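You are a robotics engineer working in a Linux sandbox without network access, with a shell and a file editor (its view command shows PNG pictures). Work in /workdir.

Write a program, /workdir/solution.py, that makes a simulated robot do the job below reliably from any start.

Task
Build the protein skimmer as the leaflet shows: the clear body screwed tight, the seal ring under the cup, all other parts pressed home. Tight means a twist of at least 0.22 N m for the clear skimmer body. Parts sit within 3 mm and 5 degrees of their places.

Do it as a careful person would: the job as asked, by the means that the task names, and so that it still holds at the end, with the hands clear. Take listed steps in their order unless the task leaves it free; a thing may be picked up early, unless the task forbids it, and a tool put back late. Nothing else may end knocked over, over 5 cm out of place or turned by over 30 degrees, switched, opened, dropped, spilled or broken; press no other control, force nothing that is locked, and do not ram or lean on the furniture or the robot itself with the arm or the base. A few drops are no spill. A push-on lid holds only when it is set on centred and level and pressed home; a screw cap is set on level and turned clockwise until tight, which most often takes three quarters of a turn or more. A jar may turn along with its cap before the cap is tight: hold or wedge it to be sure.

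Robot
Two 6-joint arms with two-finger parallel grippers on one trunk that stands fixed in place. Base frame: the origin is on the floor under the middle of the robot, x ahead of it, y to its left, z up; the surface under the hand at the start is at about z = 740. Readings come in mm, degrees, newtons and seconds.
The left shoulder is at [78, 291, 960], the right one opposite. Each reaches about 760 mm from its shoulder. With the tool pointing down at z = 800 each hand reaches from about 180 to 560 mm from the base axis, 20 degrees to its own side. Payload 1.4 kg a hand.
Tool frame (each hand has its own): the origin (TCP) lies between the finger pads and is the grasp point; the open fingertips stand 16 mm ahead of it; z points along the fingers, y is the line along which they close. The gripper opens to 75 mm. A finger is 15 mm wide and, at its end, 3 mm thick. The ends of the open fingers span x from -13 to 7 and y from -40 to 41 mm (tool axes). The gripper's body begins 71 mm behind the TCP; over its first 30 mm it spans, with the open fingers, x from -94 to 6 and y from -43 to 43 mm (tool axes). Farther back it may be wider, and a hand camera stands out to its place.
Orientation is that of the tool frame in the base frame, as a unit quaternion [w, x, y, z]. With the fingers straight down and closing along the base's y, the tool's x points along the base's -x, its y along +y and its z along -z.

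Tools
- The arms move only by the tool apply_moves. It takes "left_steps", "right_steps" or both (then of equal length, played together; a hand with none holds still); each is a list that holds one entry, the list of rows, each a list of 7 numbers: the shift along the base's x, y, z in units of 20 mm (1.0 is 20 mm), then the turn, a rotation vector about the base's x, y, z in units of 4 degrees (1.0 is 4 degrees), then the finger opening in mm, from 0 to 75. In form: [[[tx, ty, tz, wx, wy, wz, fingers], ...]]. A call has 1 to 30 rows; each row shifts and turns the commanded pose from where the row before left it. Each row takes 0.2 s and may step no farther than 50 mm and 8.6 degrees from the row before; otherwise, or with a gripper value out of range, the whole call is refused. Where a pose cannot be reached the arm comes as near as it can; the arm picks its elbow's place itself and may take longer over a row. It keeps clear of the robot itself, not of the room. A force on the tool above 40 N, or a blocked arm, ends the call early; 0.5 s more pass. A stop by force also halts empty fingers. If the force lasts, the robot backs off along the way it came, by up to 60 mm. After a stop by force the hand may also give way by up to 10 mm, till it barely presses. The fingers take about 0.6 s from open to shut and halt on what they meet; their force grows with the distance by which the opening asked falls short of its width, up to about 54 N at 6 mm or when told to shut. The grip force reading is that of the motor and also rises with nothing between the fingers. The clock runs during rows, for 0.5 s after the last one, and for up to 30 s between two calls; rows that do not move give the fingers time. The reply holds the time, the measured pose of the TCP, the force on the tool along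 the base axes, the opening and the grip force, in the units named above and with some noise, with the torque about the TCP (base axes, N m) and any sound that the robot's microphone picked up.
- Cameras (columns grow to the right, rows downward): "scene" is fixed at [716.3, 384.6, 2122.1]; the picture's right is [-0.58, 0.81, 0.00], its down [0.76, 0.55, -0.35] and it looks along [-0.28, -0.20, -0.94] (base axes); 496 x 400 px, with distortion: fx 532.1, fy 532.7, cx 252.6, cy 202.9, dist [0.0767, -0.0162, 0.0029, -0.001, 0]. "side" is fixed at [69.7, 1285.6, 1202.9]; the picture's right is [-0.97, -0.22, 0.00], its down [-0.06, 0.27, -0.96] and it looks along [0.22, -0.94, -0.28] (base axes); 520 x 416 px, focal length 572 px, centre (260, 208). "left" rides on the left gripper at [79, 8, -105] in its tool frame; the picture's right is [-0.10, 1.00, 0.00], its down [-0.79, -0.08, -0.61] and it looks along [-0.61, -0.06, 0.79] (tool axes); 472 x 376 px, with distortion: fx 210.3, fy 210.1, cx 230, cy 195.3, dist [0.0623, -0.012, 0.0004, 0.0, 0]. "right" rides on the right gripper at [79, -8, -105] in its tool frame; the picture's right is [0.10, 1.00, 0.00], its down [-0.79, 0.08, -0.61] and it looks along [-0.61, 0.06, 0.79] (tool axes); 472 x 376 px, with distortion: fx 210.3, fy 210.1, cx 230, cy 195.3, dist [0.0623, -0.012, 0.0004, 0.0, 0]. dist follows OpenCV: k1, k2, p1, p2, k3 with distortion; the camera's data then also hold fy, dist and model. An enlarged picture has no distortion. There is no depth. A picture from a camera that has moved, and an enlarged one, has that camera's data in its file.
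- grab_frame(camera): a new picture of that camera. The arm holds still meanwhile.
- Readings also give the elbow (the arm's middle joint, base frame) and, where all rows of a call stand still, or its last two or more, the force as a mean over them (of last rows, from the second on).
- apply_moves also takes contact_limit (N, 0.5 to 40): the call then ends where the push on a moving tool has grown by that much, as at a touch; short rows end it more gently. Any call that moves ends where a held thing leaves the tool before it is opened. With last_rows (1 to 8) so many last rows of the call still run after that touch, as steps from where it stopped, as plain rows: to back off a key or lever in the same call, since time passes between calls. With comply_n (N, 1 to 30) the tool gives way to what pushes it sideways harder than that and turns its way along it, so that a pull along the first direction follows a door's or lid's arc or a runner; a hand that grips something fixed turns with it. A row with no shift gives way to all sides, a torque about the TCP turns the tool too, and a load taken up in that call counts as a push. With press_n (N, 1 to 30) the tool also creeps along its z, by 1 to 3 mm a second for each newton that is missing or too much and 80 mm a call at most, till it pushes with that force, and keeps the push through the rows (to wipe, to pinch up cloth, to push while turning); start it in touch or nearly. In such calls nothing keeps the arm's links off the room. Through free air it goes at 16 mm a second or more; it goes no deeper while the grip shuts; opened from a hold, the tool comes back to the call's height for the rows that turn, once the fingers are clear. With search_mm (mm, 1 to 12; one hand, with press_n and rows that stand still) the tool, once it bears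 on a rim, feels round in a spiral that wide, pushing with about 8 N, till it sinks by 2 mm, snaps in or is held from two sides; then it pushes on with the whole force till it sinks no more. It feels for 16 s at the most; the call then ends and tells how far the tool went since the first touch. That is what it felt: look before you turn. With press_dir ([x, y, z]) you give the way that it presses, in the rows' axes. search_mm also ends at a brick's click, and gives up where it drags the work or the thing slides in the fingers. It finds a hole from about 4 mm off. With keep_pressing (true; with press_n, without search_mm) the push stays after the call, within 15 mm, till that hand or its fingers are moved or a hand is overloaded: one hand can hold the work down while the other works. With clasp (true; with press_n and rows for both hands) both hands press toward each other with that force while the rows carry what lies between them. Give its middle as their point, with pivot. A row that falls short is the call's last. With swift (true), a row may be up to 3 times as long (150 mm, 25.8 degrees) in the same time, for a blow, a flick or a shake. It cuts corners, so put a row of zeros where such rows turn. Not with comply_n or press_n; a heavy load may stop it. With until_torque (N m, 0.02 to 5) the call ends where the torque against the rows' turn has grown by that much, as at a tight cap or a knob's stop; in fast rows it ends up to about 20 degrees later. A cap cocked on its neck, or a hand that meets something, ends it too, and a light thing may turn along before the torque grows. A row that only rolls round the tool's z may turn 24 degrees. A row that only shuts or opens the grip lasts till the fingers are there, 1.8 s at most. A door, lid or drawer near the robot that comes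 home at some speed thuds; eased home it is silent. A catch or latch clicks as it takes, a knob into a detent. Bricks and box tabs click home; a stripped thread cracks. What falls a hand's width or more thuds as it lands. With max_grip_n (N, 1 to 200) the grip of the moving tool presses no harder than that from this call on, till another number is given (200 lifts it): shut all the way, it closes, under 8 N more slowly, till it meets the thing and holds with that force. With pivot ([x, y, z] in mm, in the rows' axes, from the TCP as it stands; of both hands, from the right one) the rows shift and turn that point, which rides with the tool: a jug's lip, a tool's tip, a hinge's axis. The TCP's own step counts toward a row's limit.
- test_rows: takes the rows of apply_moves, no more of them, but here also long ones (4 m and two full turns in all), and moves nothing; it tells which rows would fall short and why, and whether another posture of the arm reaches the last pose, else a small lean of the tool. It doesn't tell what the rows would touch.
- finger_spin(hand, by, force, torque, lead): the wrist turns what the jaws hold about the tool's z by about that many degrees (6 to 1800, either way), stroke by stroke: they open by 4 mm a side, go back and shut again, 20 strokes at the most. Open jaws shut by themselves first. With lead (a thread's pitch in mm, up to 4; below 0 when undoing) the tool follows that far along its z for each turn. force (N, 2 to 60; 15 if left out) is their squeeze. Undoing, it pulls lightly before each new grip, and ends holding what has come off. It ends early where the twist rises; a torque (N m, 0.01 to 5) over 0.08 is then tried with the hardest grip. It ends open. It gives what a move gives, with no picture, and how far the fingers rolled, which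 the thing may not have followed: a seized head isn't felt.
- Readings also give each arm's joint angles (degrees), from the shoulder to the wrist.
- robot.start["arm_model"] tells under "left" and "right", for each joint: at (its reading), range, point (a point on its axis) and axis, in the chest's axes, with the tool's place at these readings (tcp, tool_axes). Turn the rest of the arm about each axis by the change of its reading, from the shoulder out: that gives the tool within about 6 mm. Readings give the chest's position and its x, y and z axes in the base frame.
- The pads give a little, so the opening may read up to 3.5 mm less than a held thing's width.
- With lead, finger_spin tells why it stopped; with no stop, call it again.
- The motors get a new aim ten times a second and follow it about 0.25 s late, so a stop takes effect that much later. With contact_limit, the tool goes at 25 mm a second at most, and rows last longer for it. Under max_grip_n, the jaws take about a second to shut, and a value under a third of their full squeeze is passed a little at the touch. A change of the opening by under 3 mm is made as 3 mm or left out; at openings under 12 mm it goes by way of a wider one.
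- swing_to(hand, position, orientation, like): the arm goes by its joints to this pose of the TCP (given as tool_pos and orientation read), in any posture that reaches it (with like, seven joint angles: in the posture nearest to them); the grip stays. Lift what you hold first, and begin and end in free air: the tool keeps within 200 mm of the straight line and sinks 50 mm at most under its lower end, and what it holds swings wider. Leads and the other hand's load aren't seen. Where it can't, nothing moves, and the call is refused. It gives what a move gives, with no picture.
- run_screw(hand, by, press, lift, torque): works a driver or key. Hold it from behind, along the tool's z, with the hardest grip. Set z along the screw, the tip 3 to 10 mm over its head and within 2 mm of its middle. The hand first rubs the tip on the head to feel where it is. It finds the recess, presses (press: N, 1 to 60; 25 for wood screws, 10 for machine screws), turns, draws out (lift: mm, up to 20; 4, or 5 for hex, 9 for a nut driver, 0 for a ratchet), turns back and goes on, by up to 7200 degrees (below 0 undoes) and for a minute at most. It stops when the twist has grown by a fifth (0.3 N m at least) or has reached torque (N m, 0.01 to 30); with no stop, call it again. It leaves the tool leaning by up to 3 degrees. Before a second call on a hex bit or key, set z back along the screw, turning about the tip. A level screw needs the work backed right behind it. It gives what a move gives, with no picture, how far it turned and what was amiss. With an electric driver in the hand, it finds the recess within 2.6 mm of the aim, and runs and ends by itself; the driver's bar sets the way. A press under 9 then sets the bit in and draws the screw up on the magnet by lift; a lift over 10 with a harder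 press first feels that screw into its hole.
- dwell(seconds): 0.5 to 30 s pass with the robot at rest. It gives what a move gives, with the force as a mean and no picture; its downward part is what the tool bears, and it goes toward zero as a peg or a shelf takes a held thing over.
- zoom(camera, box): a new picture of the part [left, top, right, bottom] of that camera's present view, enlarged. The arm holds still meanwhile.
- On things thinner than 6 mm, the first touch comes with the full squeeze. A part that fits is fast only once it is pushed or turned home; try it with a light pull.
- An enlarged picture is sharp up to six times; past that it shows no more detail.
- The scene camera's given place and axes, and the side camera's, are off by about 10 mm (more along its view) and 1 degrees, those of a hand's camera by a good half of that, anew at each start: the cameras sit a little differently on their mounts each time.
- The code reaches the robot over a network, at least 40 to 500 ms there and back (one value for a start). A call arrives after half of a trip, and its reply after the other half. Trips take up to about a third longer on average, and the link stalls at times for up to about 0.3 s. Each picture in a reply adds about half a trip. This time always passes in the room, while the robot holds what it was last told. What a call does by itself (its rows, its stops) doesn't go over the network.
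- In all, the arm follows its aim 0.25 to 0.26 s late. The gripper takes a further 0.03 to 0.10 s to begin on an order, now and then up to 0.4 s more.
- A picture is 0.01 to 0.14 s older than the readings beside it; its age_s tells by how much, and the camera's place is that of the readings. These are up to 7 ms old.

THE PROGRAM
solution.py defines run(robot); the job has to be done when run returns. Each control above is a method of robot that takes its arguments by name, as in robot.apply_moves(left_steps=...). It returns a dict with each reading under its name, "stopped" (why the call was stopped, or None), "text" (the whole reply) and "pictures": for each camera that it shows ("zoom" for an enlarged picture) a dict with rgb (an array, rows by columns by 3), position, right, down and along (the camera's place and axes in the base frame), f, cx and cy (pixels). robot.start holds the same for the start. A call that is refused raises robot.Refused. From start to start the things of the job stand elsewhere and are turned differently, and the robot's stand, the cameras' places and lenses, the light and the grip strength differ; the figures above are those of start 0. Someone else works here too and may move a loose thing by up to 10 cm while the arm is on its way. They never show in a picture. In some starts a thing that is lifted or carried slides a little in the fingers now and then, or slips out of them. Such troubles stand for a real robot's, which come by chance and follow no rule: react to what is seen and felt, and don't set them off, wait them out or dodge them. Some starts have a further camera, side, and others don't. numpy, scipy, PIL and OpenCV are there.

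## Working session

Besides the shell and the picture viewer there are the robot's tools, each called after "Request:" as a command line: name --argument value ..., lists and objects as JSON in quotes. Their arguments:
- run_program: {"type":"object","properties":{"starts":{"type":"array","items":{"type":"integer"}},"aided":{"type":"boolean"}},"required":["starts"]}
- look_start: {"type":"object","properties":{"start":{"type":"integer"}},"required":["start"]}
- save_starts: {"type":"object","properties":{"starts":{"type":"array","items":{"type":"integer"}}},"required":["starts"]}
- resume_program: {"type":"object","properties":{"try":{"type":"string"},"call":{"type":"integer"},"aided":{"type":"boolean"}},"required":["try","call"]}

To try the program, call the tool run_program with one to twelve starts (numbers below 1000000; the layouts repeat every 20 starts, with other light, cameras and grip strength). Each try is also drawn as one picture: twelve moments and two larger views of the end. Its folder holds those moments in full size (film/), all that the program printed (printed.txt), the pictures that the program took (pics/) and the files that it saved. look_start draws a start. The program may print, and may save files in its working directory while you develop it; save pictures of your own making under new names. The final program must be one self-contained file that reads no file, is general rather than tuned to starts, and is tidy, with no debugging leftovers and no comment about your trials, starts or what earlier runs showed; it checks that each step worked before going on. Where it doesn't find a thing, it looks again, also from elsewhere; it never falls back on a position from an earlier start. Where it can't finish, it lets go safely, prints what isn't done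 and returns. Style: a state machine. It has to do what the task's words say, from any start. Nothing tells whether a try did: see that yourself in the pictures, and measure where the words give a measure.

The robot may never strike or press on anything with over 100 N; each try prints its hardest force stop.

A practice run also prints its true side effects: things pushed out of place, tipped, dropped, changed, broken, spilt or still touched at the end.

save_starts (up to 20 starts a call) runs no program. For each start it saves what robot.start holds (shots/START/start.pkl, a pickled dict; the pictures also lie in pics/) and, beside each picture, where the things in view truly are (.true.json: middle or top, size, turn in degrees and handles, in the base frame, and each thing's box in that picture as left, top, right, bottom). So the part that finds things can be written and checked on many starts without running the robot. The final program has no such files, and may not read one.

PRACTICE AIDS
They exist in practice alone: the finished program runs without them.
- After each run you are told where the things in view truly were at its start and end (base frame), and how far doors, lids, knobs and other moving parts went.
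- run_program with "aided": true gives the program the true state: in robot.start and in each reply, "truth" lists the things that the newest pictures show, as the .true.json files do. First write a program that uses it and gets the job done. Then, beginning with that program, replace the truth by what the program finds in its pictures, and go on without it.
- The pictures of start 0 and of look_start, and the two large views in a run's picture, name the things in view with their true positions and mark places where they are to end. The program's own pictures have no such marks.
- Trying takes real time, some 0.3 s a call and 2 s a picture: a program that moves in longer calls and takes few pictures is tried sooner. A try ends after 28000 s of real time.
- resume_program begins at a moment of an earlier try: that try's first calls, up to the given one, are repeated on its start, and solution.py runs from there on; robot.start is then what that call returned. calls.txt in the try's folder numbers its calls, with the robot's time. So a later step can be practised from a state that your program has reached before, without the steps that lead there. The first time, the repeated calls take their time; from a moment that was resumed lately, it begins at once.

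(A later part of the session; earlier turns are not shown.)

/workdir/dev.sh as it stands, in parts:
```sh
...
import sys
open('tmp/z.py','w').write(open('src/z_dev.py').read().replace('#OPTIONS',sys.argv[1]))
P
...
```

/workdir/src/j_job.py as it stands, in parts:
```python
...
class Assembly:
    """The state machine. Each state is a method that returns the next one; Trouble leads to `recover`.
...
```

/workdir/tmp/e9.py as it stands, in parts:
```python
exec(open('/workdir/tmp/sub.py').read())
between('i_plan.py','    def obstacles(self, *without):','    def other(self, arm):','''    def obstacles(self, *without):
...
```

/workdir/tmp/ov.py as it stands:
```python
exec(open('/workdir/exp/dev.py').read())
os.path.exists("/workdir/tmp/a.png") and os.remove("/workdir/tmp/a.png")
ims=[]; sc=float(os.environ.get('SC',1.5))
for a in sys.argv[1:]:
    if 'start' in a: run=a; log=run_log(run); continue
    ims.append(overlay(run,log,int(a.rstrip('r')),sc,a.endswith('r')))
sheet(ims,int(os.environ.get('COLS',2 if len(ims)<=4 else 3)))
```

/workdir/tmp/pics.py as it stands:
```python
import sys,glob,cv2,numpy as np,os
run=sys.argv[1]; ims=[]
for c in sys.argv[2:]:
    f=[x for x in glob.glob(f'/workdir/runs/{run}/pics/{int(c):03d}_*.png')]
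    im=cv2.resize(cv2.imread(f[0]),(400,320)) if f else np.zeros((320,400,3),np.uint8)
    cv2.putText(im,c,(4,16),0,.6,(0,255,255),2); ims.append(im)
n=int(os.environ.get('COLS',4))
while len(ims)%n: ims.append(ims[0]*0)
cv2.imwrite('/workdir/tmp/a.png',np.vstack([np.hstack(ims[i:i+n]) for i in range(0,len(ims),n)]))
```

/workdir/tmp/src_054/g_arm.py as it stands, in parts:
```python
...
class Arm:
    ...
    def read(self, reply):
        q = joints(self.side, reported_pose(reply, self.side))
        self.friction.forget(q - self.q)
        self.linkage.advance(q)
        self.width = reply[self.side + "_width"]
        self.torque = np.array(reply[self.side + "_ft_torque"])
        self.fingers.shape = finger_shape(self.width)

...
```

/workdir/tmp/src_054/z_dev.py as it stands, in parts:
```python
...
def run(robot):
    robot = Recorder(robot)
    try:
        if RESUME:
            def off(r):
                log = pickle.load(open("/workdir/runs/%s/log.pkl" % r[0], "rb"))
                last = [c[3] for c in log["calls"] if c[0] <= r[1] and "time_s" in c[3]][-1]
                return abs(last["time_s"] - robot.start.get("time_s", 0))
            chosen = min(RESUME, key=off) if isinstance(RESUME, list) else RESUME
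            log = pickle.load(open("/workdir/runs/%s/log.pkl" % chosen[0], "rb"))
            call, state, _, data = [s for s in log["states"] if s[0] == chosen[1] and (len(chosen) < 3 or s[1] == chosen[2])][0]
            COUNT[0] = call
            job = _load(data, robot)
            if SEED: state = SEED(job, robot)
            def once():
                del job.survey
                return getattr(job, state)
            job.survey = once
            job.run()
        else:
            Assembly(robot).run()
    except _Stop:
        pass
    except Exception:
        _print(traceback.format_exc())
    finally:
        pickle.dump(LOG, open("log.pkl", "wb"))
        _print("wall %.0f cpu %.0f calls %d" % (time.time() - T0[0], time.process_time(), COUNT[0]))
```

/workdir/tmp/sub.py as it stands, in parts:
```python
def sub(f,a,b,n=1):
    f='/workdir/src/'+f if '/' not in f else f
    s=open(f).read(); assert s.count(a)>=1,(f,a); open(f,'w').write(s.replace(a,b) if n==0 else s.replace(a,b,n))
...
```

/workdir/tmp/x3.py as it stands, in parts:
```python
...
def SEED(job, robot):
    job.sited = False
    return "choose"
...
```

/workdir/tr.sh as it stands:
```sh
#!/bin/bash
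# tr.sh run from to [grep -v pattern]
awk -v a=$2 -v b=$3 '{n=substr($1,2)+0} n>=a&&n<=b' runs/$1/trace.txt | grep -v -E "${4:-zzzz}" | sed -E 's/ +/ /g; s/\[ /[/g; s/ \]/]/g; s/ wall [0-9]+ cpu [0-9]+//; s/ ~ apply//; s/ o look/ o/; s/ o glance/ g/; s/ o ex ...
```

Request:
run_program --starts '[125,140,141,142,143,144]'

```text
start 125: the program ran to its end; ended at 842 s after 599 calls; force stops 0; side effects: none; picture: runs/055_start125/film.png
truly, at the start (base frame, mm): skimmer base middle [441.0, 159.0, 773.0], turned -76.0 degrees; black seal ring middle [436.0, -134.0, 761.0], turned -90.0 degrees; red bubble plate middle [252.0, -52.0, 750.0], turned 145.0 degrees; clear skimmer body middle [272.0, 323.0, 773.0], turned 64.0 degrees; collection cup middle [320.0, -423.0, 771.0], turned 156.0 degrees; red cup lid middle [356.0, -4.0, 753.0], turned -119.0 degrees; grey drain pipe middle [391.0, 314.0, 797.0], turned -62.0 degrees; red level knob middle [278.0, 24.0, 754.0], turned 34.0 degrees; blue air tube middle [436.0, -216.0, 800.0], turned -90.0 degrees; white air muffler middle [339.0, -155.0, 753.0], turned -106.0 degrees; skimmer parts holder middle [436.0, -164.0, 754.0], turned -90.0 degrees; leaflet middle [690.0, 97.0, 873.0], turned -88.0 degrees
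truly, at the end (base frame, mm): skimmer base middle [283.0, 142.0, 773.0], turned 134.0 degrees; black seal ring middle [283.0, 142.0, 893.0], turned 98.0 degrees; red bubble plate middle [283.0, 142.0, 798.0], turned -176.0 degrees; clear skimmer body middle [283.0, 142.0, 842.0], turned -44.0 degrees; collection cup middle [283.0, 142.0, 926.0], turned -96.0 degrees; red cup lid middle [283.0, 142.0, 964.0], turned -125.0 degrees; grey drain pipe middle [236.0, 191.0, 826.0], turned 8.0 degrees; red level knob middle [236.0, 191.0, 881.0], turned -170.0 degrees; blue air tube middle [329.0, 94.0, 840.0], turned 164.0 degrees; white air muffler middle [329.0, 94.0, 897.0], turned -42.0 degrees
[66] reach: the base is not where it was
[599] The skimmer is built.
wall 835 cpu 80 calls 599

start 140: the program ran to its end; ended at 893 s after 528 calls; force stops 0; side effects: none; picture: runs/055_start140/film.png
truly, at the start (base frame, mm): skimmer base middle [318.0, 15.0, 773.0], turned 107.0 degrees; black seal ring middle [300.0, -207.0, 761.0], turned -100.0 degrees; red bubble plate middle [460.0, 475.0, 750.0], turned 32.0 degrees; clear skimmer body middle [448.0, 303.0, 773.0], turned 153.0 degrees; collection cup middle [495.0, -257.0, 771.0], turned 131.0 degrees; red cup lid middle [540.0, -17.0, 753.0], turned 115.0 degrees; grey drain pipe middle [319.0, 405.0, 797.0], turned -96.0 degrees; red level knob middle [460.0, 125.0, 754.0], turned -117.0 degrees; blue air tube middle [285.0, -287.0, 800.0], turned -100.0 degrees; white air muffler middle [449.0, -391.0, 753.0], turned 36.0 degrees; skimmer parts holder middle [295.0, -236.0, 754.0], turned -100.0 degrees; leaflet middle [705.0, -36.0, 873.0], turned -92.0 degrees
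truly, at the end (base frame, mm): skimmer base middle [318.0, 16.0, 773.0], turned 107.0 degrees; black seal ring middle [318.0, 15.0, 893.0], turned 63.0 degrees; red bubble plate middle [318.0, 16.0, 798.0], turned -34.0 degrees; clear skimmer body middle [318.0, 16.0, 842.0], turned 4.0 degrees; collection cup middle [318.0, 16.0, 926.0], turned -179.0 degrees; red cup lid middle [318.0, 16.0, 964.0], turned 133.0 degrees; grey drain pipe middle [298.0, 81.0, 826.0], turned -63.0 degrees; red level knob middle [298.0, 81.0, 881.0], turned -34.0 degrees; blue air tube middle [337.0, -47.0, 840.0], turned -143.0 degrees; white air muffler middle [337.0, -47.0, 897.0], turned -69.0 degrees; skimmer parts holder middle [292.0, -236.0, 754.0], turned -102.0 degrees
[528] The skimmer is built.
wall 841 cpu 64 calls 528

start 141: the program ran to its end; ended at 1153 s after 627 calls; force stops 0; side effects: none; picture: runs/055_start141/film.png
truly, at the start (base frame, mm): skimmer base middle [383.0, -9.0, 773.0], turned -7.0 degrees; black seal ring middle [417.0, -209.0, 761.0], turned -72.0 degrees; red bubble plate middle [576.0, 88.0, 750.0], turned -79.0 degrees; clear skimmer body middle [412.0, 182.0, 773.0], turned -146.0 degrees; collection cup middle [380.0, -505.0, 771.0], turned 154.0 degrees; red cup lid middle [327.0, -407.0, 753.0], turned 31.0 degrees; grey drain pipe middle [575.0, 273.0, 797.0], turned -126.0 degrees; red level knob middle [567.0, -20.0, 754.0], turned 66.0 degrees; blue air tube middle [443.0, -287.0, 800.0], turned -72.0 degrees; white air muffler middle [304.0, -115.0, 753.0], turned 115.0 degrees; skimmer parts holder middle [427.0, -237.0, 754.0], turned -72.0 degrees
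truly, at the end (base frame, mm): skimmer base middle [383.0, -10.0, 773.0], turned -7.0 degrees; black seal ring middle [383.0, -10.0, 893.0], turned -45.0 degrees; red bubble plate middle [383.0, -10.0, 798.0], turned -107.0 degrees; clear skimmer body middle [383.0, -10.0, 842.0], turned -119.0 degrees; collection cup middle [383.0, -10.0, 926.0], turned -136.0 degrees; red cup lid middle [383.0, -10.0, 964.0], turned 117.0 degrees; grey drain pipe middle [450.0, -19.0, 826.0], turned 61.0 degrees; red level knob middle [450.0, -19.0, 881.0], turned 87.0 degrees; blue air tube middle [318.0, -1.0, 840.0], turned 62.0 degrees; white air muffler middle [318.0, -1.0, 897.0], turned 133.0 degrees
[123] reach: the body is not where it was
[627] The skimmer is built.
wall 1022 cpu 71 calls 627

start 142: the program ran to its end; ended at 807 s after 625 calls; force stops 0; side effects: none; picture: runs/055_start142/film.png
truly, at the start (base frame, mm): skimmer base middle [290.0, 31.0, 773.0], turned -152.0 degrees; black seal ring middle [514.0, -179.0, 761.0], turned -87.0 degrees; red bubble plate middle [342.0, 233.0, 750.0], turned -143.0 degrees; clear skimmer body middle [508.0, 69.0, 773.0], turned -10.0 degrees; collection cup middle [313.0, -276.0, 771.0], turned -97.0 degrees; red cup lid middle [225.0, -289.0, 753.0], turned 105.0 degrees; grey drain pipe middle [272.0, 351.0, 797.0], turned -106.0 degrees; red level knob middle [382.0, 373.0, 754.0], turned -29.0 degrees; blue air tube middle [518.0, -261.0, 800.0], turned -87.0 degrees; white air muffler middle [198.0, -102.0, 753.0], turned -32.0 degrees; skimmer parts holder middle [516.0, -209.0, 754.0], turned -87.0 degrees
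truly, at the end (base frame, mm): skimmer base middle [289.0, 32.0, 773.0], turned -153.0 degrees; black seal ring middle [289.0, 31.0, 893.0], turned 26.0 degrees; red bubble plate middle [289.0, 32.0, 798.0], turned -175.0 degrees; clear skimmer body middle [289.0, 32.0, 842.0], turned -86.0 degrees; collection cup middle [289.0, 32.0, 926.0], turned -53.0 degrees; red cup lid middle [289.0, 32.0, 964.0], turned -16.0 degrees; grey drain pipe middle [229.0, 1.0, 826.0], turned 152.0 degrees; red level knob middle [229.0, 1.0, 881.0], turned -140.0 degrees; blue air tube middle [348.0, 61.0, 840.0], turned 161.0 degrees; white air muffler middle [348.0, 61.0, 897.0], turned -133.0 degrees
[355] reach: the lid is not where it was
[625] The skimmer is built.
wall 795 cpu 72 calls 625

start 143: the program ran to its end; ended at 960 s after 570 calls; force stops 0; side effects: none; picture: runs/055_start143/film.png
truly, at the start (base frame, mm): skimmer base middle [469.0, 130.0, 773.0], turned 9.0 degrees; black seal ring middle [522.0, -171.0, 761.0], turned -92.0 degrees; red bubble plate middle [341.0, -28.0, 750.0], turned 76.0 degrees; clear skimmer body middle [649.0, 331.0, 773.0], turned 117.0 degrees; collection cup middle [463.0, -349.0, 771.0], turned 64.0 degrees; red cup lid middle [526.0, -67.0, 753.0], turned 72.0 degrees; grey drain pipe middle [364.0, 395.0, 797.0], turned -121.0 degrees; red level knob middle [443.0, -45.0, 754.0], turned 122.0 degrees; blue air tube middle [520.0, -253.0, 800.0], turned -92.0 degrees; white air muffler middle [568.0, -374.0, 753.0], turned 130.0 degrees; skimmer parts holder middle [522.0, -201.0, 754.0], turned -92.0 degrees
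truly, at the end (base frame, mm): skimmer base middle [319.0, 119.0, 773.0], turned 90.0 degrees; black seal ring middle [319.0, 119.0, 893.0], turned -26.0 degrees; red bubble plate middle [319.0, 119.0, 798.0], turned 80.0 degrees; clear skimmer body middle [319.0, 119.0, 842.0], turned 74.0 degrees; collection cup middle [319.0, 119.0, 926.0], turned 123.0 degrees; red cup lid middle [319.0, 119.0, 964.0], turned 75.0 degrees; grey drain pipe middle [318.0, 187.0, 826.0], turned -106.0 degrees; red level knob middle [318.0, 187.0, 881.0], turned 96.0 degrees; blue air tube middle [319.0, 53.0, 840.0], turned -68.0 degrees; white air muffler middle [319.0, 53.0, 897.0], turned -54.0 degrees
[570] The skimmer is built.
wall 890 cpu 81 calls 570

start 144: the program ran to its end; ended at 825 s after 536 calls; force stops 0; side effects: none; picture: runs/055_start144/film.png
truly, at the start (base frame, mm): skimmer base middle [433.0, -98.0, 773.0], turned 140.0 degrees; black seal ring middle [568.0, -265.0, 761.0], turned -86.0 degrees; red bubble plate middle [357.0, 70.0, 750.0], turned 113.0 degrees; clear skimmer body middle [495.0, 140.0, 773.0], turned -146.0 degrees; collection cup middle [610.0, -559.0, 771.0], turned 111.0 degrees; red cup lid middle [616.0, -19.0, 753.0], turned 91.0 degrees; grey drain pipe middle [546.0, 332.0, 797.0], turned -74.0 degrees; red level knob middle [377.0, 150.0, 754.0], turned 29.0 degrees; blue air tube middle [573.0, -347.0, 800.0], turned -86.0 degrees; white air muffler middle [374.0, -437.0, 753.0], turned -169.0 degrees; skimmer parts holder middle [570.0, -295.0, 754.0], turned -86.0 degrees
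truly, at the end (base frame, mm): skimmer base middle [433.0, -97.0, 773.0], turned 140.0 degrees; black seal ring middle [433.0, -97.0, 893.0], turned -63.0 degrees; red bubble plate middle [433.0, -97.0, 798.0], turned 93.0 degrees; clear skimmer body middle [433.0, -97.0, 842.0], turned 54.0 degrees; collection cup middle [433.0, -97.0, 926.0], turned 170.0 degrees; red cup lid middle [433.0, -97.0, 964.0], turned 71.0 degrees; grey drain pipe middle [381.0, -54.0, 826.0], turned -128.0 degrees; red level knob middle [381.0, -54.0, 881.0], turned -100.0 degrees; blue air tube middle [484.0, -140.0, 840.0], turned -40.0 degrees; white air muffler middle [484.0, -140.0, 897.0], turned -65.0 degrees
[536] The skimmer is built.
wall 814 cpu 72 calls 536
```

```bash
cd /workdir && python3 - <<'E'
exec(open('tmp/sub.py').read())
sub('z_dev.py','''            Assembly(robot).run()
''','''            job = Assembly(robot)
            if SEED: SEED(job, robot)
            job.run()
''')
E
./dev.sh 'def SEED(job, robot):
    for n in ("plate", "body", "ring"):
        s = SEATS[n]; p = job.parts[n]; o = job.parts[s.onto]
        p.put(o.T @ pose((s.x, 0, s.home)), o); p.found = True; p.loosen(0.3, (0.005, 0.005, 0.01)); job.todo.remove(n)
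    job.sited = True
    job.tally["over its seat", "cup"] = 1
STOP_AT = lambda job, state, part: "cup" not in job.todo'
```

```text
(no output)
```

Request:
resume_program --try "054_start125" --call 592

```text
start 125: the program ran to its end; ended at 690 s after 2 calls; force stops 0; side effects: none; picture: runs/056_start125/film.png
truly, at the start (base frame, mm): skimmer base middle [441.0, 159.0, 773.0], turned -76.0 degrees; black seal ring middle [436.0, -134.0, 761.0], turned -90.0 degrees; red bubble plate middle [252.0, -52.0, 750.0], turned 145.0 degrees; clear skimmer body middle [272.0, 323.0, 773.0], turned 64.0 degrees; collection cup middle [320.0, -423.0, 771.0], turned 156.0 degrees; red cup lid middle [356.0, -4.0, 753.0], turned -119.0 degrees; grey drain pipe middle [391.0, 314.0, 797.0], turned -62.0 degrees; red level knob middle [278.0, 24.0, 754.0], turned 34.0 degrees; blue air tube middle [436.0, -216.0, 800.0], turned -90.0 degrees; white air muffler middle [339.0, -155.0, 753.0], turned -106.0 degrees; skimmer parts holder middle [436.0, -164.0, 754.0], turned -90.0 degrees; leaflet middle [690.0, 97.0, 873.0], turned -88.0 degrees
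truly, at the end (base frame, mm): skimmer base middle [282.0, 142.0, 773.0], turned 135.0 degrees; black seal ring middle [282.0, 142.0, 893.0], turned 108.0 degrees; red bubble plate middle [282.0, 142.0, 798.0], turned 179.0 degrees; clear skimmer body middle [282.0, 142.0, 842.0], turned -23.0 degrees; collection cup middle [311.0, -414.0, 771.0], turned 152.0 degrees; red cup lid middle [356.0, -4.0, 753.0], turned -119.0 degrees; grey drain pipe middle [391.0, 314.0, 797.0], turned -62.0 degrees; red level knob middle [278.0, 24.0, 754.0], turned 34.0 degrees; blue air tube middle [436.0, -216.0, 800.0], turned -90.0 degrees; white air muffler middle [339.0, -155.0, 753.0], turned -106.0 degrees
e 2700, in outer
    try: return inner(self, *a)
                ~~~~~^^^^^^^^^^
  File "solution.py", line 2206, in survey
    self.planner.near_edge = self.seek("scene", self.eyes.overview("scene")).near_edge()
                                                ~~~~~~~~~~~~~~~~~~^^^^^^^^^
  File "solution.py", line 1503, in overview
    camera = self.cameras[name]
             ~~~~~~~~~~~~^^^^^^
KeyError: 'scene'

[2] survey: 'scene'
Traceback (most recent call last):
  File "solution.py", line 2700, in outer
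    try: return inner(self, *a)
                ~~~~~^^^^^^^^^^
  File "solution.py", line 2206, in survey
    self.planner.near_edge = self.seek("scene", self.eyes.overview("scene")).near_edge()
                                                ~~~~~~~~~~~~~~~~~~^^^^^^^^^
  File "solution.py", line 1503, in overview
    camera = self.cameras[name]
             ~~~~~~~~~~~~^^^^^^
KeyError: 'scene'

[2] survey: 'scene'
Traceback (most recent call last):
  File "solution.py", line 2700, in outer
    try: return inner(self, *a)
                ~~~~~^^^^^^^^^^
  File "solution.py", line 2206, in survey
    self.planner.near_edge = self.seek("scene", self.eyes.overview("scene")).near_edge()
                                                ~~~~~~~~~~~~~~~~~~^^^^^^^^^
  File "solution.py", line 1503, in overview
    camera = self.cameras[name]
             ~~~~~~~~~~~~^^^^^^
KeyError: 'scene'

[2] survey: 'scene'
Traceback (most recent call last):
  File "solution.py", line 2700, in outer
    try: return inner(self, *a)
                ~~~~~^^^^^^^^^^
  File "solution.py", line 2206, in survey
    self.planner.near_edge = self.seek("scene", self.eyes.overview("scene")).near_edge()
                                                ~~~~~~~~~~~~~~~~~~^^^^^^^^^
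  File "solution.py", line 1503, in overview
    camera = self.cameras[name]
             ~~~~~~~~~~~~^^^^^^
KeyError: 'scene'

[2] survey: 'scene'
Traceback (most recent call last):
  File "solution.py", line 2700, in outer
    try: return inner(self, *a)
                ~~~~~^^^^^^^^^^
  File "solution.py", line 2206, in survey
    self.planner.near_edge = self.seek("scene", self.eyes.overview("scene")).near_edge()
                                                ~~~~~~~~~~~~~~~~~~^^^^^^^^^
  File "solution.py", line 1503, in overview
    camera = self.cameras[name]
             ~~~~~~~~~~~~^^^^^^
KeyError: 'scene'

[2] survey: 'scene'
[2] Not fitted: cup, lid, pipe, knob, tube, muffler
wall 424 cpu 1 calls 2
```

```bash
cd /workdir && python3 - <<'E'
exec(open('tmp/sub.py').read())
sub('z_dev.py','''            job = Assembly(robot)
''','''            if "scene" not in robot.start.get("pictures", {}):
                robot.start = {**robot.start, "pictures": {c: robot.grab_frame(camera=c)["pictures"][c] for c in ("scene", "left", "right")}}
            job = Assembly(robot)
''')
E
./dev.sh 'def SEED(job, robot):
    for n in ("plate", "body", "ring"):
        s = SEATS[n]; p = job.parts[n]; o = job.parts[s.onto]
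        p.put(o.T @ pose((s.x, 0, s.home)), o); p.found = True; p.loosen(0.3, (0.005, 0.005, 0.01)); job.todo.remove(n)
    job.sited = True
    job.tally["over its seat", "cup"] = 1
STOP_AT = lambda job, state, part: "cup" not in job.todo'
```

```text
(no output)
```

Request:
resume_program --try "054_start125" --call 592

```text
start 125: the program ran to its end; ended at 983 s after 287 calls; force stops 0; side effects: none; picture: runs/057_start125/film.png
truly, at the start (base frame, mm): skimmer base middle [441.0, 159.0, 773.0], turned -76.0 degrees; black seal ring middle [436.0, -134.0, 761.0], turned -90.0 degrees; red bubble plate middle [252.0, -52.0, 750.0], turned 145.0 degrees; clear skimmer body middle [272.0, 323.0, 773.0], turned 64.0 degrees; collection cup middle [320.0, -423.0, 771.0], turned 156.0 degrees; red cup lid middle [356.0, -4.0, 753.0], turned -119.0 degrees; grey drain pipe middle [391.0, 314.0, 797.0], turned -62.0 degrees; red level knob middle [278.0, 24.0, 754.0], turned 34.0 degrees; blue air tube middle [436.0, -216.0, 800.0], turned -90.0 degrees; white air muffler middle [339.0, -155.0, 753.0], turned -106.0 degrees; skimmer parts holder middle [436.0, -164.0, 754.0], turned -90.0 degrees; leaflet middle [690.0, 97.0, 873.0], turned -88.0 degrees
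truly, at the end (base frame, mm): skimmer base middle [282.0, 142.0, 773.0], turned 135.0 degrees; black seal ring middle [282.0, 142.0, 893.0], turned 108.0 degrees; red bubble plate middle [282.0, 142.0, 798.0], turned 179.0 degrees; clear skimmer body middle [282.0, 142.0, 842.0], turned -23.0 degrees; collection cup middle [282.0, 142.0, 926.0], turned -93.0 degrees; red cup lid middle [356.0, -4.0, 753.0], turned -119.0 degrees; grey drain pipe middle [391.0, 314.0, 797.0], turned -62.0 degrees; red level knob middle [278.0, 24.0, 754.0], turned 34.0 degrees; blue air tube middle [436.0, -216.0, 800.0], turned -90.0 degrees; white air muffler middle [339.0, -155.0, 753.0], turned -106.0 degrees; skimmer parts holder middle [436.0, -164.0, 754.0], turned -90.0 degrees; leaflet middle [690.0, 97.0, 873.0], turned -88.0 degrees
[52] reach: the cup is not where it was
[67] reach: the cup is not where it was
[102] line_up: the cup has slipped out of the fingers
[139] line_up: the cup has slipped out of the fingers
wall 261 cpu 29 calls 287
```

```bash
cd /workdir && grep -n "examine.*cup\|==\|slipped\|not where" runs/057_start125/trace.txt | cut -c1-150 | head -70; ./tr.sh 057_start125 94 104 | cut -c1-220;  ./tr.sh 057_start125 132 140 | cut -c1-220
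```

```text
1:[3] == survey base left wall 2 cpu 0 
9:[20]    o examine scene cup 0.67/10/200/9.9
10:[20] == calibrate base left wall 18 cpu 8 
35:[44] == explore base left wall 40 cpu 10 
40:[49] == choose base left wall 45 cpu 11 
41:[49] == reach cup left wall 45 cpu 11 [4.61 1.95 3.75]
46:[52] reach: the cup is not where it was
47:[52] == recover cup left wall 48 cpu 11 [4.61 1.95 3.75]
48:[52] == get_clear cup left wall 48 cpu 11 [4.61 1.95 3.75]
53:[54] == survey cup left wall 49 cpu 11 [4.61 1.95 3.75]
63:[63]    o examine scene cup 0.69/0/198/3.2
65:[64] == explore cup left wall 55 cpu 12 [4.94 2.05 3.84]
66:[64] == choose cup left wall 55 cpu 12 [4.94 2.05 3.84]
67:[64] == reach cup left wall 55 cpu 12 [4.94 2.05 3.84]
72:[67] reach: the cup is not where it was
73:[67] == recover cup left wall 58 cpu 12 [4.94 2.05 3.84]
74:[67] == get_clear cup left wall 58 cpu 12 [4.94 2.05 3.84]
79:[69] == survey cup left wall 59 cpu 12 [4.94 2.05 3.84]
92:[88]    o examine scene cup 0.94/1/208/5.7
93:[88] == explore cup left wall 69 cpu 14 [ 556.91 -155.42    0.17]
94:[88] == choose cup left wall 69 cpu 14 [ 556.91 -155.42    0.17]
95:[88] == reach cup right wall 69 cpu 14 [ 556.91 -155.42    0.17]
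104:[96] == close_in cup right wall 75 cpu 14 [ 556.9  -155.26    0.14]
107:[98] == grasp cup right wall 76 cpu 14 [ 556.89 -155.26    0.14]
111:[101] == line_up cup right wall 81 cpu 14 [ 556.41 -114.86    0.51]
113:[102] line_up: the cup has slipped out of the fingers
114:[102] == recover cup right wall 84 cpu 15 [548.87 -36.63   0.09]
116:[103] == get_clear cup right wall 84 cpu 15 [548.87 -36.63   0.09]
119:[105] == survey cup right wall 86 cpu 15 [548.87 -36.63   0.09]
130:[124]    o examine scene cup 0.93/1/208/4.7
131:[124] == explore cup right wall 96 cpu 16 [ 563.05 -155.36    0.15]
132:[124] == choose cup right wall 96 cpu 16 [ 563.05 -155.36    0.15]
133:[124] == reach cup right wall 96 cpu 16 [ 563.05 -155.36    0.15]
142:[132] == close_in cup right wall 101 cpu 17 [ 563.01 -155.3     0.15]
146:[135] == grasp cup right wall 103 cpu 17 [ 563.01 -155.29    0.15]
150:[138] == line_up cup right wall 107 cpu 17 [ 559.16 -117.95    1.08]
152:[139] line_up: the cup has slipped out of the fingers
153:[139] == recover cup right wall 109 cpu 17 [546.63 -57.63   0.41]
155:[140] == get_clear cup right wall 110 cpu 17 [546.63 -57.63   0.41]
158:[142] == survey cup right wall 112 cpu 17 [546.63 -57.63   0.41]
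169:[161]    o examine scene cup!missing 0.48/0/209/2.4
170:[162]    o examine scene cup!missing 0.44/2/209/3.2
171:[163]    o examine scene cup!missing 0.29/3/210/3.5
172:[163] == explore cup right wall 122 cpu 19 [ 496.69 -120.57   94.93]
179:[170]    o examine left cup!missing 0.26/2/171/2.7
180:[171]    o examine left cup!missing 0.19/13/290/7.0
199:[190]    o examine left cup!missing 0.40/3/188/3.3
204:[195]    o examine right cup 0.54/13/291/7.9
206:[196] == choose cup right wall 148 cpu 21 [ 497.07 -119.39   94.99]
207:[196] == reach cup right wall 149 cpu 23 [ 497.07 -119.39   94.99]
216:[204] == close_in cup right wall 157 cpu 23 [ 495.49 -119.58   94.7 ]
219:[206] == grasp cup right wall 159 cpu 23 [ 494.84 -119.65   94.57]
223:[209] == set_down cup right wall 163 cpu 23 [492.94 -84.76  92.51]
233:[218] == choose cup right wall 173 cpu 24 [ 640.98 -119.42   94.82]
234:[218] == reach cup right wall 175 cpu 25 [ 640.98 -119.42   94.82]
244:[227] == close_in cup right wall 182 cpu 25 [ 640.72 -119.43   94.8 ]
247:[229] == grasp cup right wall 184 cpu 25 [ 640.76 -119.43   94.79]
251:[232] == set_down cup right wall 189 cpu 26 [638.6  -84.15  94.12]
261:[241] == choose cup right wall 206 cpu 26 [ 217.43 -154.66    0.27]
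262:[241] == reach cup left wall 206 cpu 26 [ 217.43 -154.66    0.27]
272:[250] == close_in cup left wall 215 cpu 27 [ 218.11 -154.59    0.21]
281:[258] == grasp cup left wall 223 cpu 27 [ 218.12 -154.57    0.21]
285:[261] == line_up cup left wall 226 cpu 27 [ 217.9  -115.73    0.31]
305:[276] == press cup left wall 246 cpu 29 [ 0.85 17.59  0.2 ]
316:[281] == release cup left wall 256 cpu 29 [0.8  0.3  0.32]
321:[283] == inspect cup left wall 259 cpu 29 [0.8  0.3  0.32]
326:[287] == choose cup left wall 261 cpu 29 [0.03 0.03 0.13]
[94] r 8 [305.8 -408.3 820.1] F [0.1 1.8 1.7] M [-0.02 0.02 -0.03] w 74.90 0 
[95] o right cup 0.99/1/336/0.8
[96] r 8 [309.2 -413.4 798] F [-1.7 1.4 1.5] M [0.01 0.03 -0.04] w 74.90 0.10 
[96] == close_in cup right [556.9 -155.26 0.14]
[97] r 8 [313.4 -415.6 795.2] F [0 0.9 2.2] M [0.04 0.07 -0.04] w 74.90 0.20 
[98] o right cup 0.99/0/333/0.5
[98] == grasp cup right [556.89 -155.26 0.14]
[99] r 2 [313.1 -415.4 794.8] F [-1.4 0.5 1.2] M [0 -0.01 -0.01] w 56.30 57.90 
[100] r 8 [315.3 -415.3 835.3] F [1.1 0.4 -2.5] M [-0.01 -0.07 0.01] w 56.30 57.60 
[101] o right fingers 0.97/0/87/0.3; cup 0.98/0/121/0.2
[101] == line_up cup right [556.41 -114.86 0.51]
[102] r 29 [365.1 -402.1 912.9] F [0.8 0.4 0.8] M [0.05 0.01 -0.02] w 0 44.30 stopped in row 5 (right hand): the held thing left the tool; the comma {'heard': 'thud'} 
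[102] line_up: the cup has slipped out of the fingers
[102] == recover cup right [548.87 -36.63 0.09]
[103] ~ swing r 0 [364.9 -402.2 912.9] F [-1.3 0.8 -0.5] M [0.02 -0.03 0.03] w 0 45.10 
[103] == get_clear cup right [548.87 -36.63 0.09]
[104] r 2 [365 -401.9 912.9] F [-1.9 0.1 -1.1] M [-0.04 0.04 0.01] w 74.90 0.20 
[132] r 7 [341.2 -418.1 800.2] F [0.8 1.6 1.6] M [0 0.06 -0.04] w 74.90 0 
[132] == close_in cup right [563.01 -155.3 0.15]
[133] r 8 [347.4 -420.5 798.9] F [-2.3 1.6 1.3] M [-0.02 0.02 -0.03] w 74.90 0.10 
[134] r 8 [344.1 -419.7 796] F [-1.3 0.2 0.8] M [0.01 0.03 0] w 74.90 0 
[135] o right cup 0.97/0/332/0.5
[135] == grasp cup right [563.01 -155.29 0.15]
[136] r 2 [344.3 -419.3 796.1] F [-2.5 2 -0.2] M [-0.07 -0.03 0] w 57.90 58.20 
[137] r 8 [341.1 -417.1 833.6] F [0.5 0.1 -2.6] M [-0.04 -0.01 0.01] w 57.90 58.10 
[138] o right fingers 0.99/0/87/0.2; cup 0.98/0/123/0.2
[138] == line_up cup right [559.16 -117.95 1.08]
[139] r 28 [360.8 -401.2 893.8] F [-1.4 0.5 -1.3] M [0 0 0.05] w 0 3.90 stopped in row 5 (right hand): the held thing left the tool; the comma 
[139] line_up: the cup has slipped out of the fingers
[139] == recover cup right [546.63 -57.63 0.41]
[140] ~ swing r 0 [360.3 -401.4 893.8] F [0.1 -0.2 -0.7] M [0.02 -0.02 0] w 0 40.60 
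[140] == get_clear cup right [546.63 -57.63 0.41]
```

```bash
cd /workdir && grep -H "left the tool" runs/0[3-5]*/trace.txt | sed 's/runs.//; s/.trace.txt//; s/F \[.*\] w/w/' | cut -c1-130; echo; grep -H "slipped" runs/0[3-5]*/printed.txt | sed 's/runs.//; s/.printed.txt//' | cut -c1-80; grep -n '"cup"' src/c_shapes.py src/i_plan.py | cut -c1-200; python3 tmp/pics.py 057_start125 $(ls runs/057_start125/pics | grep png | sed 's/_.*//' | sort -n | uniq | sed -n '1,1p') ; ls runs/057_start125/pics | grep png | sed -n '60,75p' | tr '\n' ' '
```

```text
030_start10:[341]    ~ apply r 2 t504 [352.8 -37.1 897.7] w 47.20 52.80 stopped in row 2 (right hand): the held thing left the too
030_start10:[341] tamp: the right arm was stopped: stopped in row 2 (right hand): the held thing left the tool; the commanded pose
030_start7:[344]    ~ apply r 8 t484 [ 348.6 -511.6  835.6] w 0.00 5.00 stopped in row 8 (right hand): the held thing left the too
030_start8:[359]    ~ apply r 2 t540 [373.  -48.2 896.4] w 46.80 52.10 stopped in row 2 (right hand): the held thing left the tool
030_start8:[359] tamp: the right arm was stopped: stopped in row 2 (right hand): the held thing left the tool; the commanded pose 
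030_start9:[184]    ~ apply r 24 t340 [ 317.4 -218.2 1038.9] w 0.00 39.70 stopped in row 13 (right hand): the held thing left the 
031_start9:[278]    ~ apply r 30 t495 [ 433.4 -112.4  846.1] w 0.00 40.00 stopped in row 27 (right hand): the held thing left the 
033_start13:[61]    ~ apply l 9 t85 [522.4  43.  861.7] w 0.00 43.50 stopped in row 9 (left hand): the held thing left the tool; t
033_start19:[134]    ~ apply l 24 t214 [568.6  63.6 825.1] w 0.00 43.90 stopped in row 22 (left hand): the held thing left the too
036_start23:[143]    ~ apply l 22 t225 [594.8 333.3 873.2] w 0.00 36.40 stopped in row 5 (left hand): the held thing left the tool
036_start27:[350]    ~ apply l 30 t409 [441.4 358.8 971.8] w 0.00 34.90 stopped in row 17 (left hand): the held thing left the too
036_start30:[76]    ~ apply l 8 t108 [341.3 -68.6 819.5] w 0.00 42.10 stopped in row 7 (left hand): the held thing left the tool; 
037_start32:[181]    ~ apply l 8 t306 [308.7  71.9 916. ] w 0.00 4.60 stopped in row 8 (left hand): the held thing left the tool; 
037_start35:[60]    ~ apply r 8 t90 [401.5 -87.4 838.5] w 0.00 39.50 stopped in row 7 (right hand): the held thing left the tool; 
038_start36:[57]    ~ apply l 8 t77 [293.8 100.6 829.1] w 0.00 40.40 stopped in row 6 (left hand): the held thing left the tool; t
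038_start50:[159]    ~ apply l 15 t264 [331.8 107.8 965. ] w 0.00 42.70 stopped in row 5 (left hand): the held thing left the tool
038_start50:[223]    ~ apply r 15 t365 [ 436.7 -138.1  971.6] w 0.00 40.50 stopped in row 7 (right hand): the held thing left the 
039_start55:[140]    ~ apply r 29 t204 [ 379.7 -281.3  916.8] w 0.00 39.00 stopped in row 29 (right hand): the held thing left the
039_start55:[217]    ~ apply r 14 t270 [ 388.3 -233.8  976.6] w 0.00 37.30 stopped in row 5 (right hand): the held thing left the 
039_start59:[70]    ~ apply l 12 t108 [453.   10.5 885.5] w 0.00 44.10 stopped in row 6 (left hand): the held thing left the tool;
039_start59:[109]    ~ apply l 6 t155 [386.3 -50.4 847.9] w 0.00 44.40 stopped in row 6 (left hand): the held thing left the tool;
039_start59:[372]    ~ apply r 8 t535 [ 414.3 -422.   917.6] w 0.00 25.70 stopped in row 8 (right hand): the held thing left the t
041_start57:[366]    ~ apply l 8 t522 [368.2  62.4 938.1] w 45.10 0.10 stopped in row 6 (left hand): the held thing left the tool;
041_start57:[366] grasp: the left arm was stopped: stopped in row 6 (left hand): the held thing left the tool; the commanded pose 
042_start57:[365]    ~ apply l 8 t521 [372.   61.1 936.7] w 40.60 0.00 stopped in row 5 (left hand): the held thing left the tool;
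043_start57:[369]    ~ apply l 8 t532 [368.5  60.4 941.2] w 23.80 0.20 stopped in row 6 (left hand): the held thing left the tool;
043_start57:[369] grasp: the left arm was stopped: stopped in row 6 (left hand): the held thing left the tool; the commanded pose 
049_start57:[419]    ~ apply l 16 t623 [366.7  65.6 965.1] w 0.00 45.20 stopped in row 8 (left hand): the held thing left the tool
052_start80:[97]    ~ apply l 8 t134 [393.3 333.8 818.2] w 0.00 40.90 stopped in row 8 (left hand): the held thing left the tool; 
057_start125:[102]    ~ apply r 29 t780 [ 365.1 -402.1  912.9] w 0.00 44.30 stopped in row 5 (right hand): the held thing left the
057_start125:[139]    ~ apply r 28 t809 [ 360.8 -401.2  893.8] w 0.00 3.90 stopped in row 5 (right hand): the held thing left the 

030_start7:[344] grasp: the cup has slipped out of the fingers
030_start9:[184] line_up: the body has slipped out of the fingers
031_start9:[278] set_down: the body has slipped out of the fingers
033_start13:[61] grasp: the base has slipped out of the fingers
033_start19:[134] set_down: the body has slipped out of the fingers
036_start23:[143] set_down: the body has slipped out of the fingers
036_start27:[350] set_down: the body has slipped out of the fingers
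036_start28:[219] set_down: the body has slipped out of the fingers
036_start30:[76] set_down: the base has slipped out of the fingers
037_start32:[181] grasp: the body has slipped out of the fingers
037_start35:[60] grasp: the base has slipped out of the fingers
038_start36:[57] grasp: the base has slipped out of the fingers
038_start50:[159] line_up: the body has slipped out of the fingers
038_start50:[223] line_up: the body has slipped out of the fingers
039_start55:[140] set_down: the body has slipped out of the fingers
039_start55:[177] grasp: the body has slipped out of the fingers
039_start55:[217] line_up: the body has slipped out of the fingers
039_start59:[70] set_down: the base has slipped out of the fingers
039_start59:[109] set_down: the base has slipped out of the fingers
039_start59:[372] grasp: the body has slipped out of the fingers
040_start70:line_up: the cup has slipped out of the fingers
042_start57:[365] grasp: the ring has slipped out of the fingers
049_start57:[419] line_up: the ring has slipped out of the fingers
052_start80:[97] grasp: the body has slipped out of the fingers
054_start125:grasp: the base has slipped out of the fingers
054_start125:line_up: the cup has slipped out of the fingers
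054_start126:set_down: the body has slipped out of the fingers
054_start127:set_down: the body has slipped out of the fingers
054_start127:set_down: the body has slipped out of the fingers
057_start125:[102] line_up: the cup has slipped out of the fingers
057_start125:[139] line_up: the cup has slipped out of the fingers
src/c_shapes.py:33:    "cup": [
src/c_shapes.py:49:         "cup": (0, 95, 180), "lid": (0, 144, 180), "pipe": (0, 90), "knob": (0, 90, 180), "tube": (90,),
src/i_plan.py:43:    "cup": [Grasp(46, 59)],
src/i_plan.py:53:         "ring": Seat("body", 0, 117, 135, 135, 19, 24), "cup": Seat("body", 0, 121, 135, 135, 19),
src/i_plan.py:54:         "lid": Seat("cup", 0, 55, 61.6, 61.6, 26), "pipe": Seat("base", DRAIN_X, 28, 44, 44, 10),
src/i_plan.py:60:HANDY = ("plate", "lid", "knob", "cup")  # parts that are easily moved out of the way
724_zoom.png 725_zoom.png 726_zoom.png 727_zoom.png 728_zoom.png 729_scene.png 730_zoom.png 732_right.png 733_zoom.png 735_zoom.png 737_zoom.png 740_zoom.png 743_zoom.png 749_zoom.png 750_zoom.png 751_zoom.png 
```

```bash
cd /workdir && SC=1 COLS=3 python3 tmp/ov.py 057_start125 98 101 135 138 258 261; cat tmp/ov.py | tail -5
```

```text
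ims=[]; sc=float(os.environ.get('SC',1.5))
for a in sys.argv[1:]:
    if 'start' in a: run=a; log=run_log(run); continue
    ims.append(overlay(run,log,int(a.rstrip('r')),sc,a.endswith('r')))
sheet(ims,int(os.environ.get('COLS',2 if len(ims)<=4 else 3)))
```

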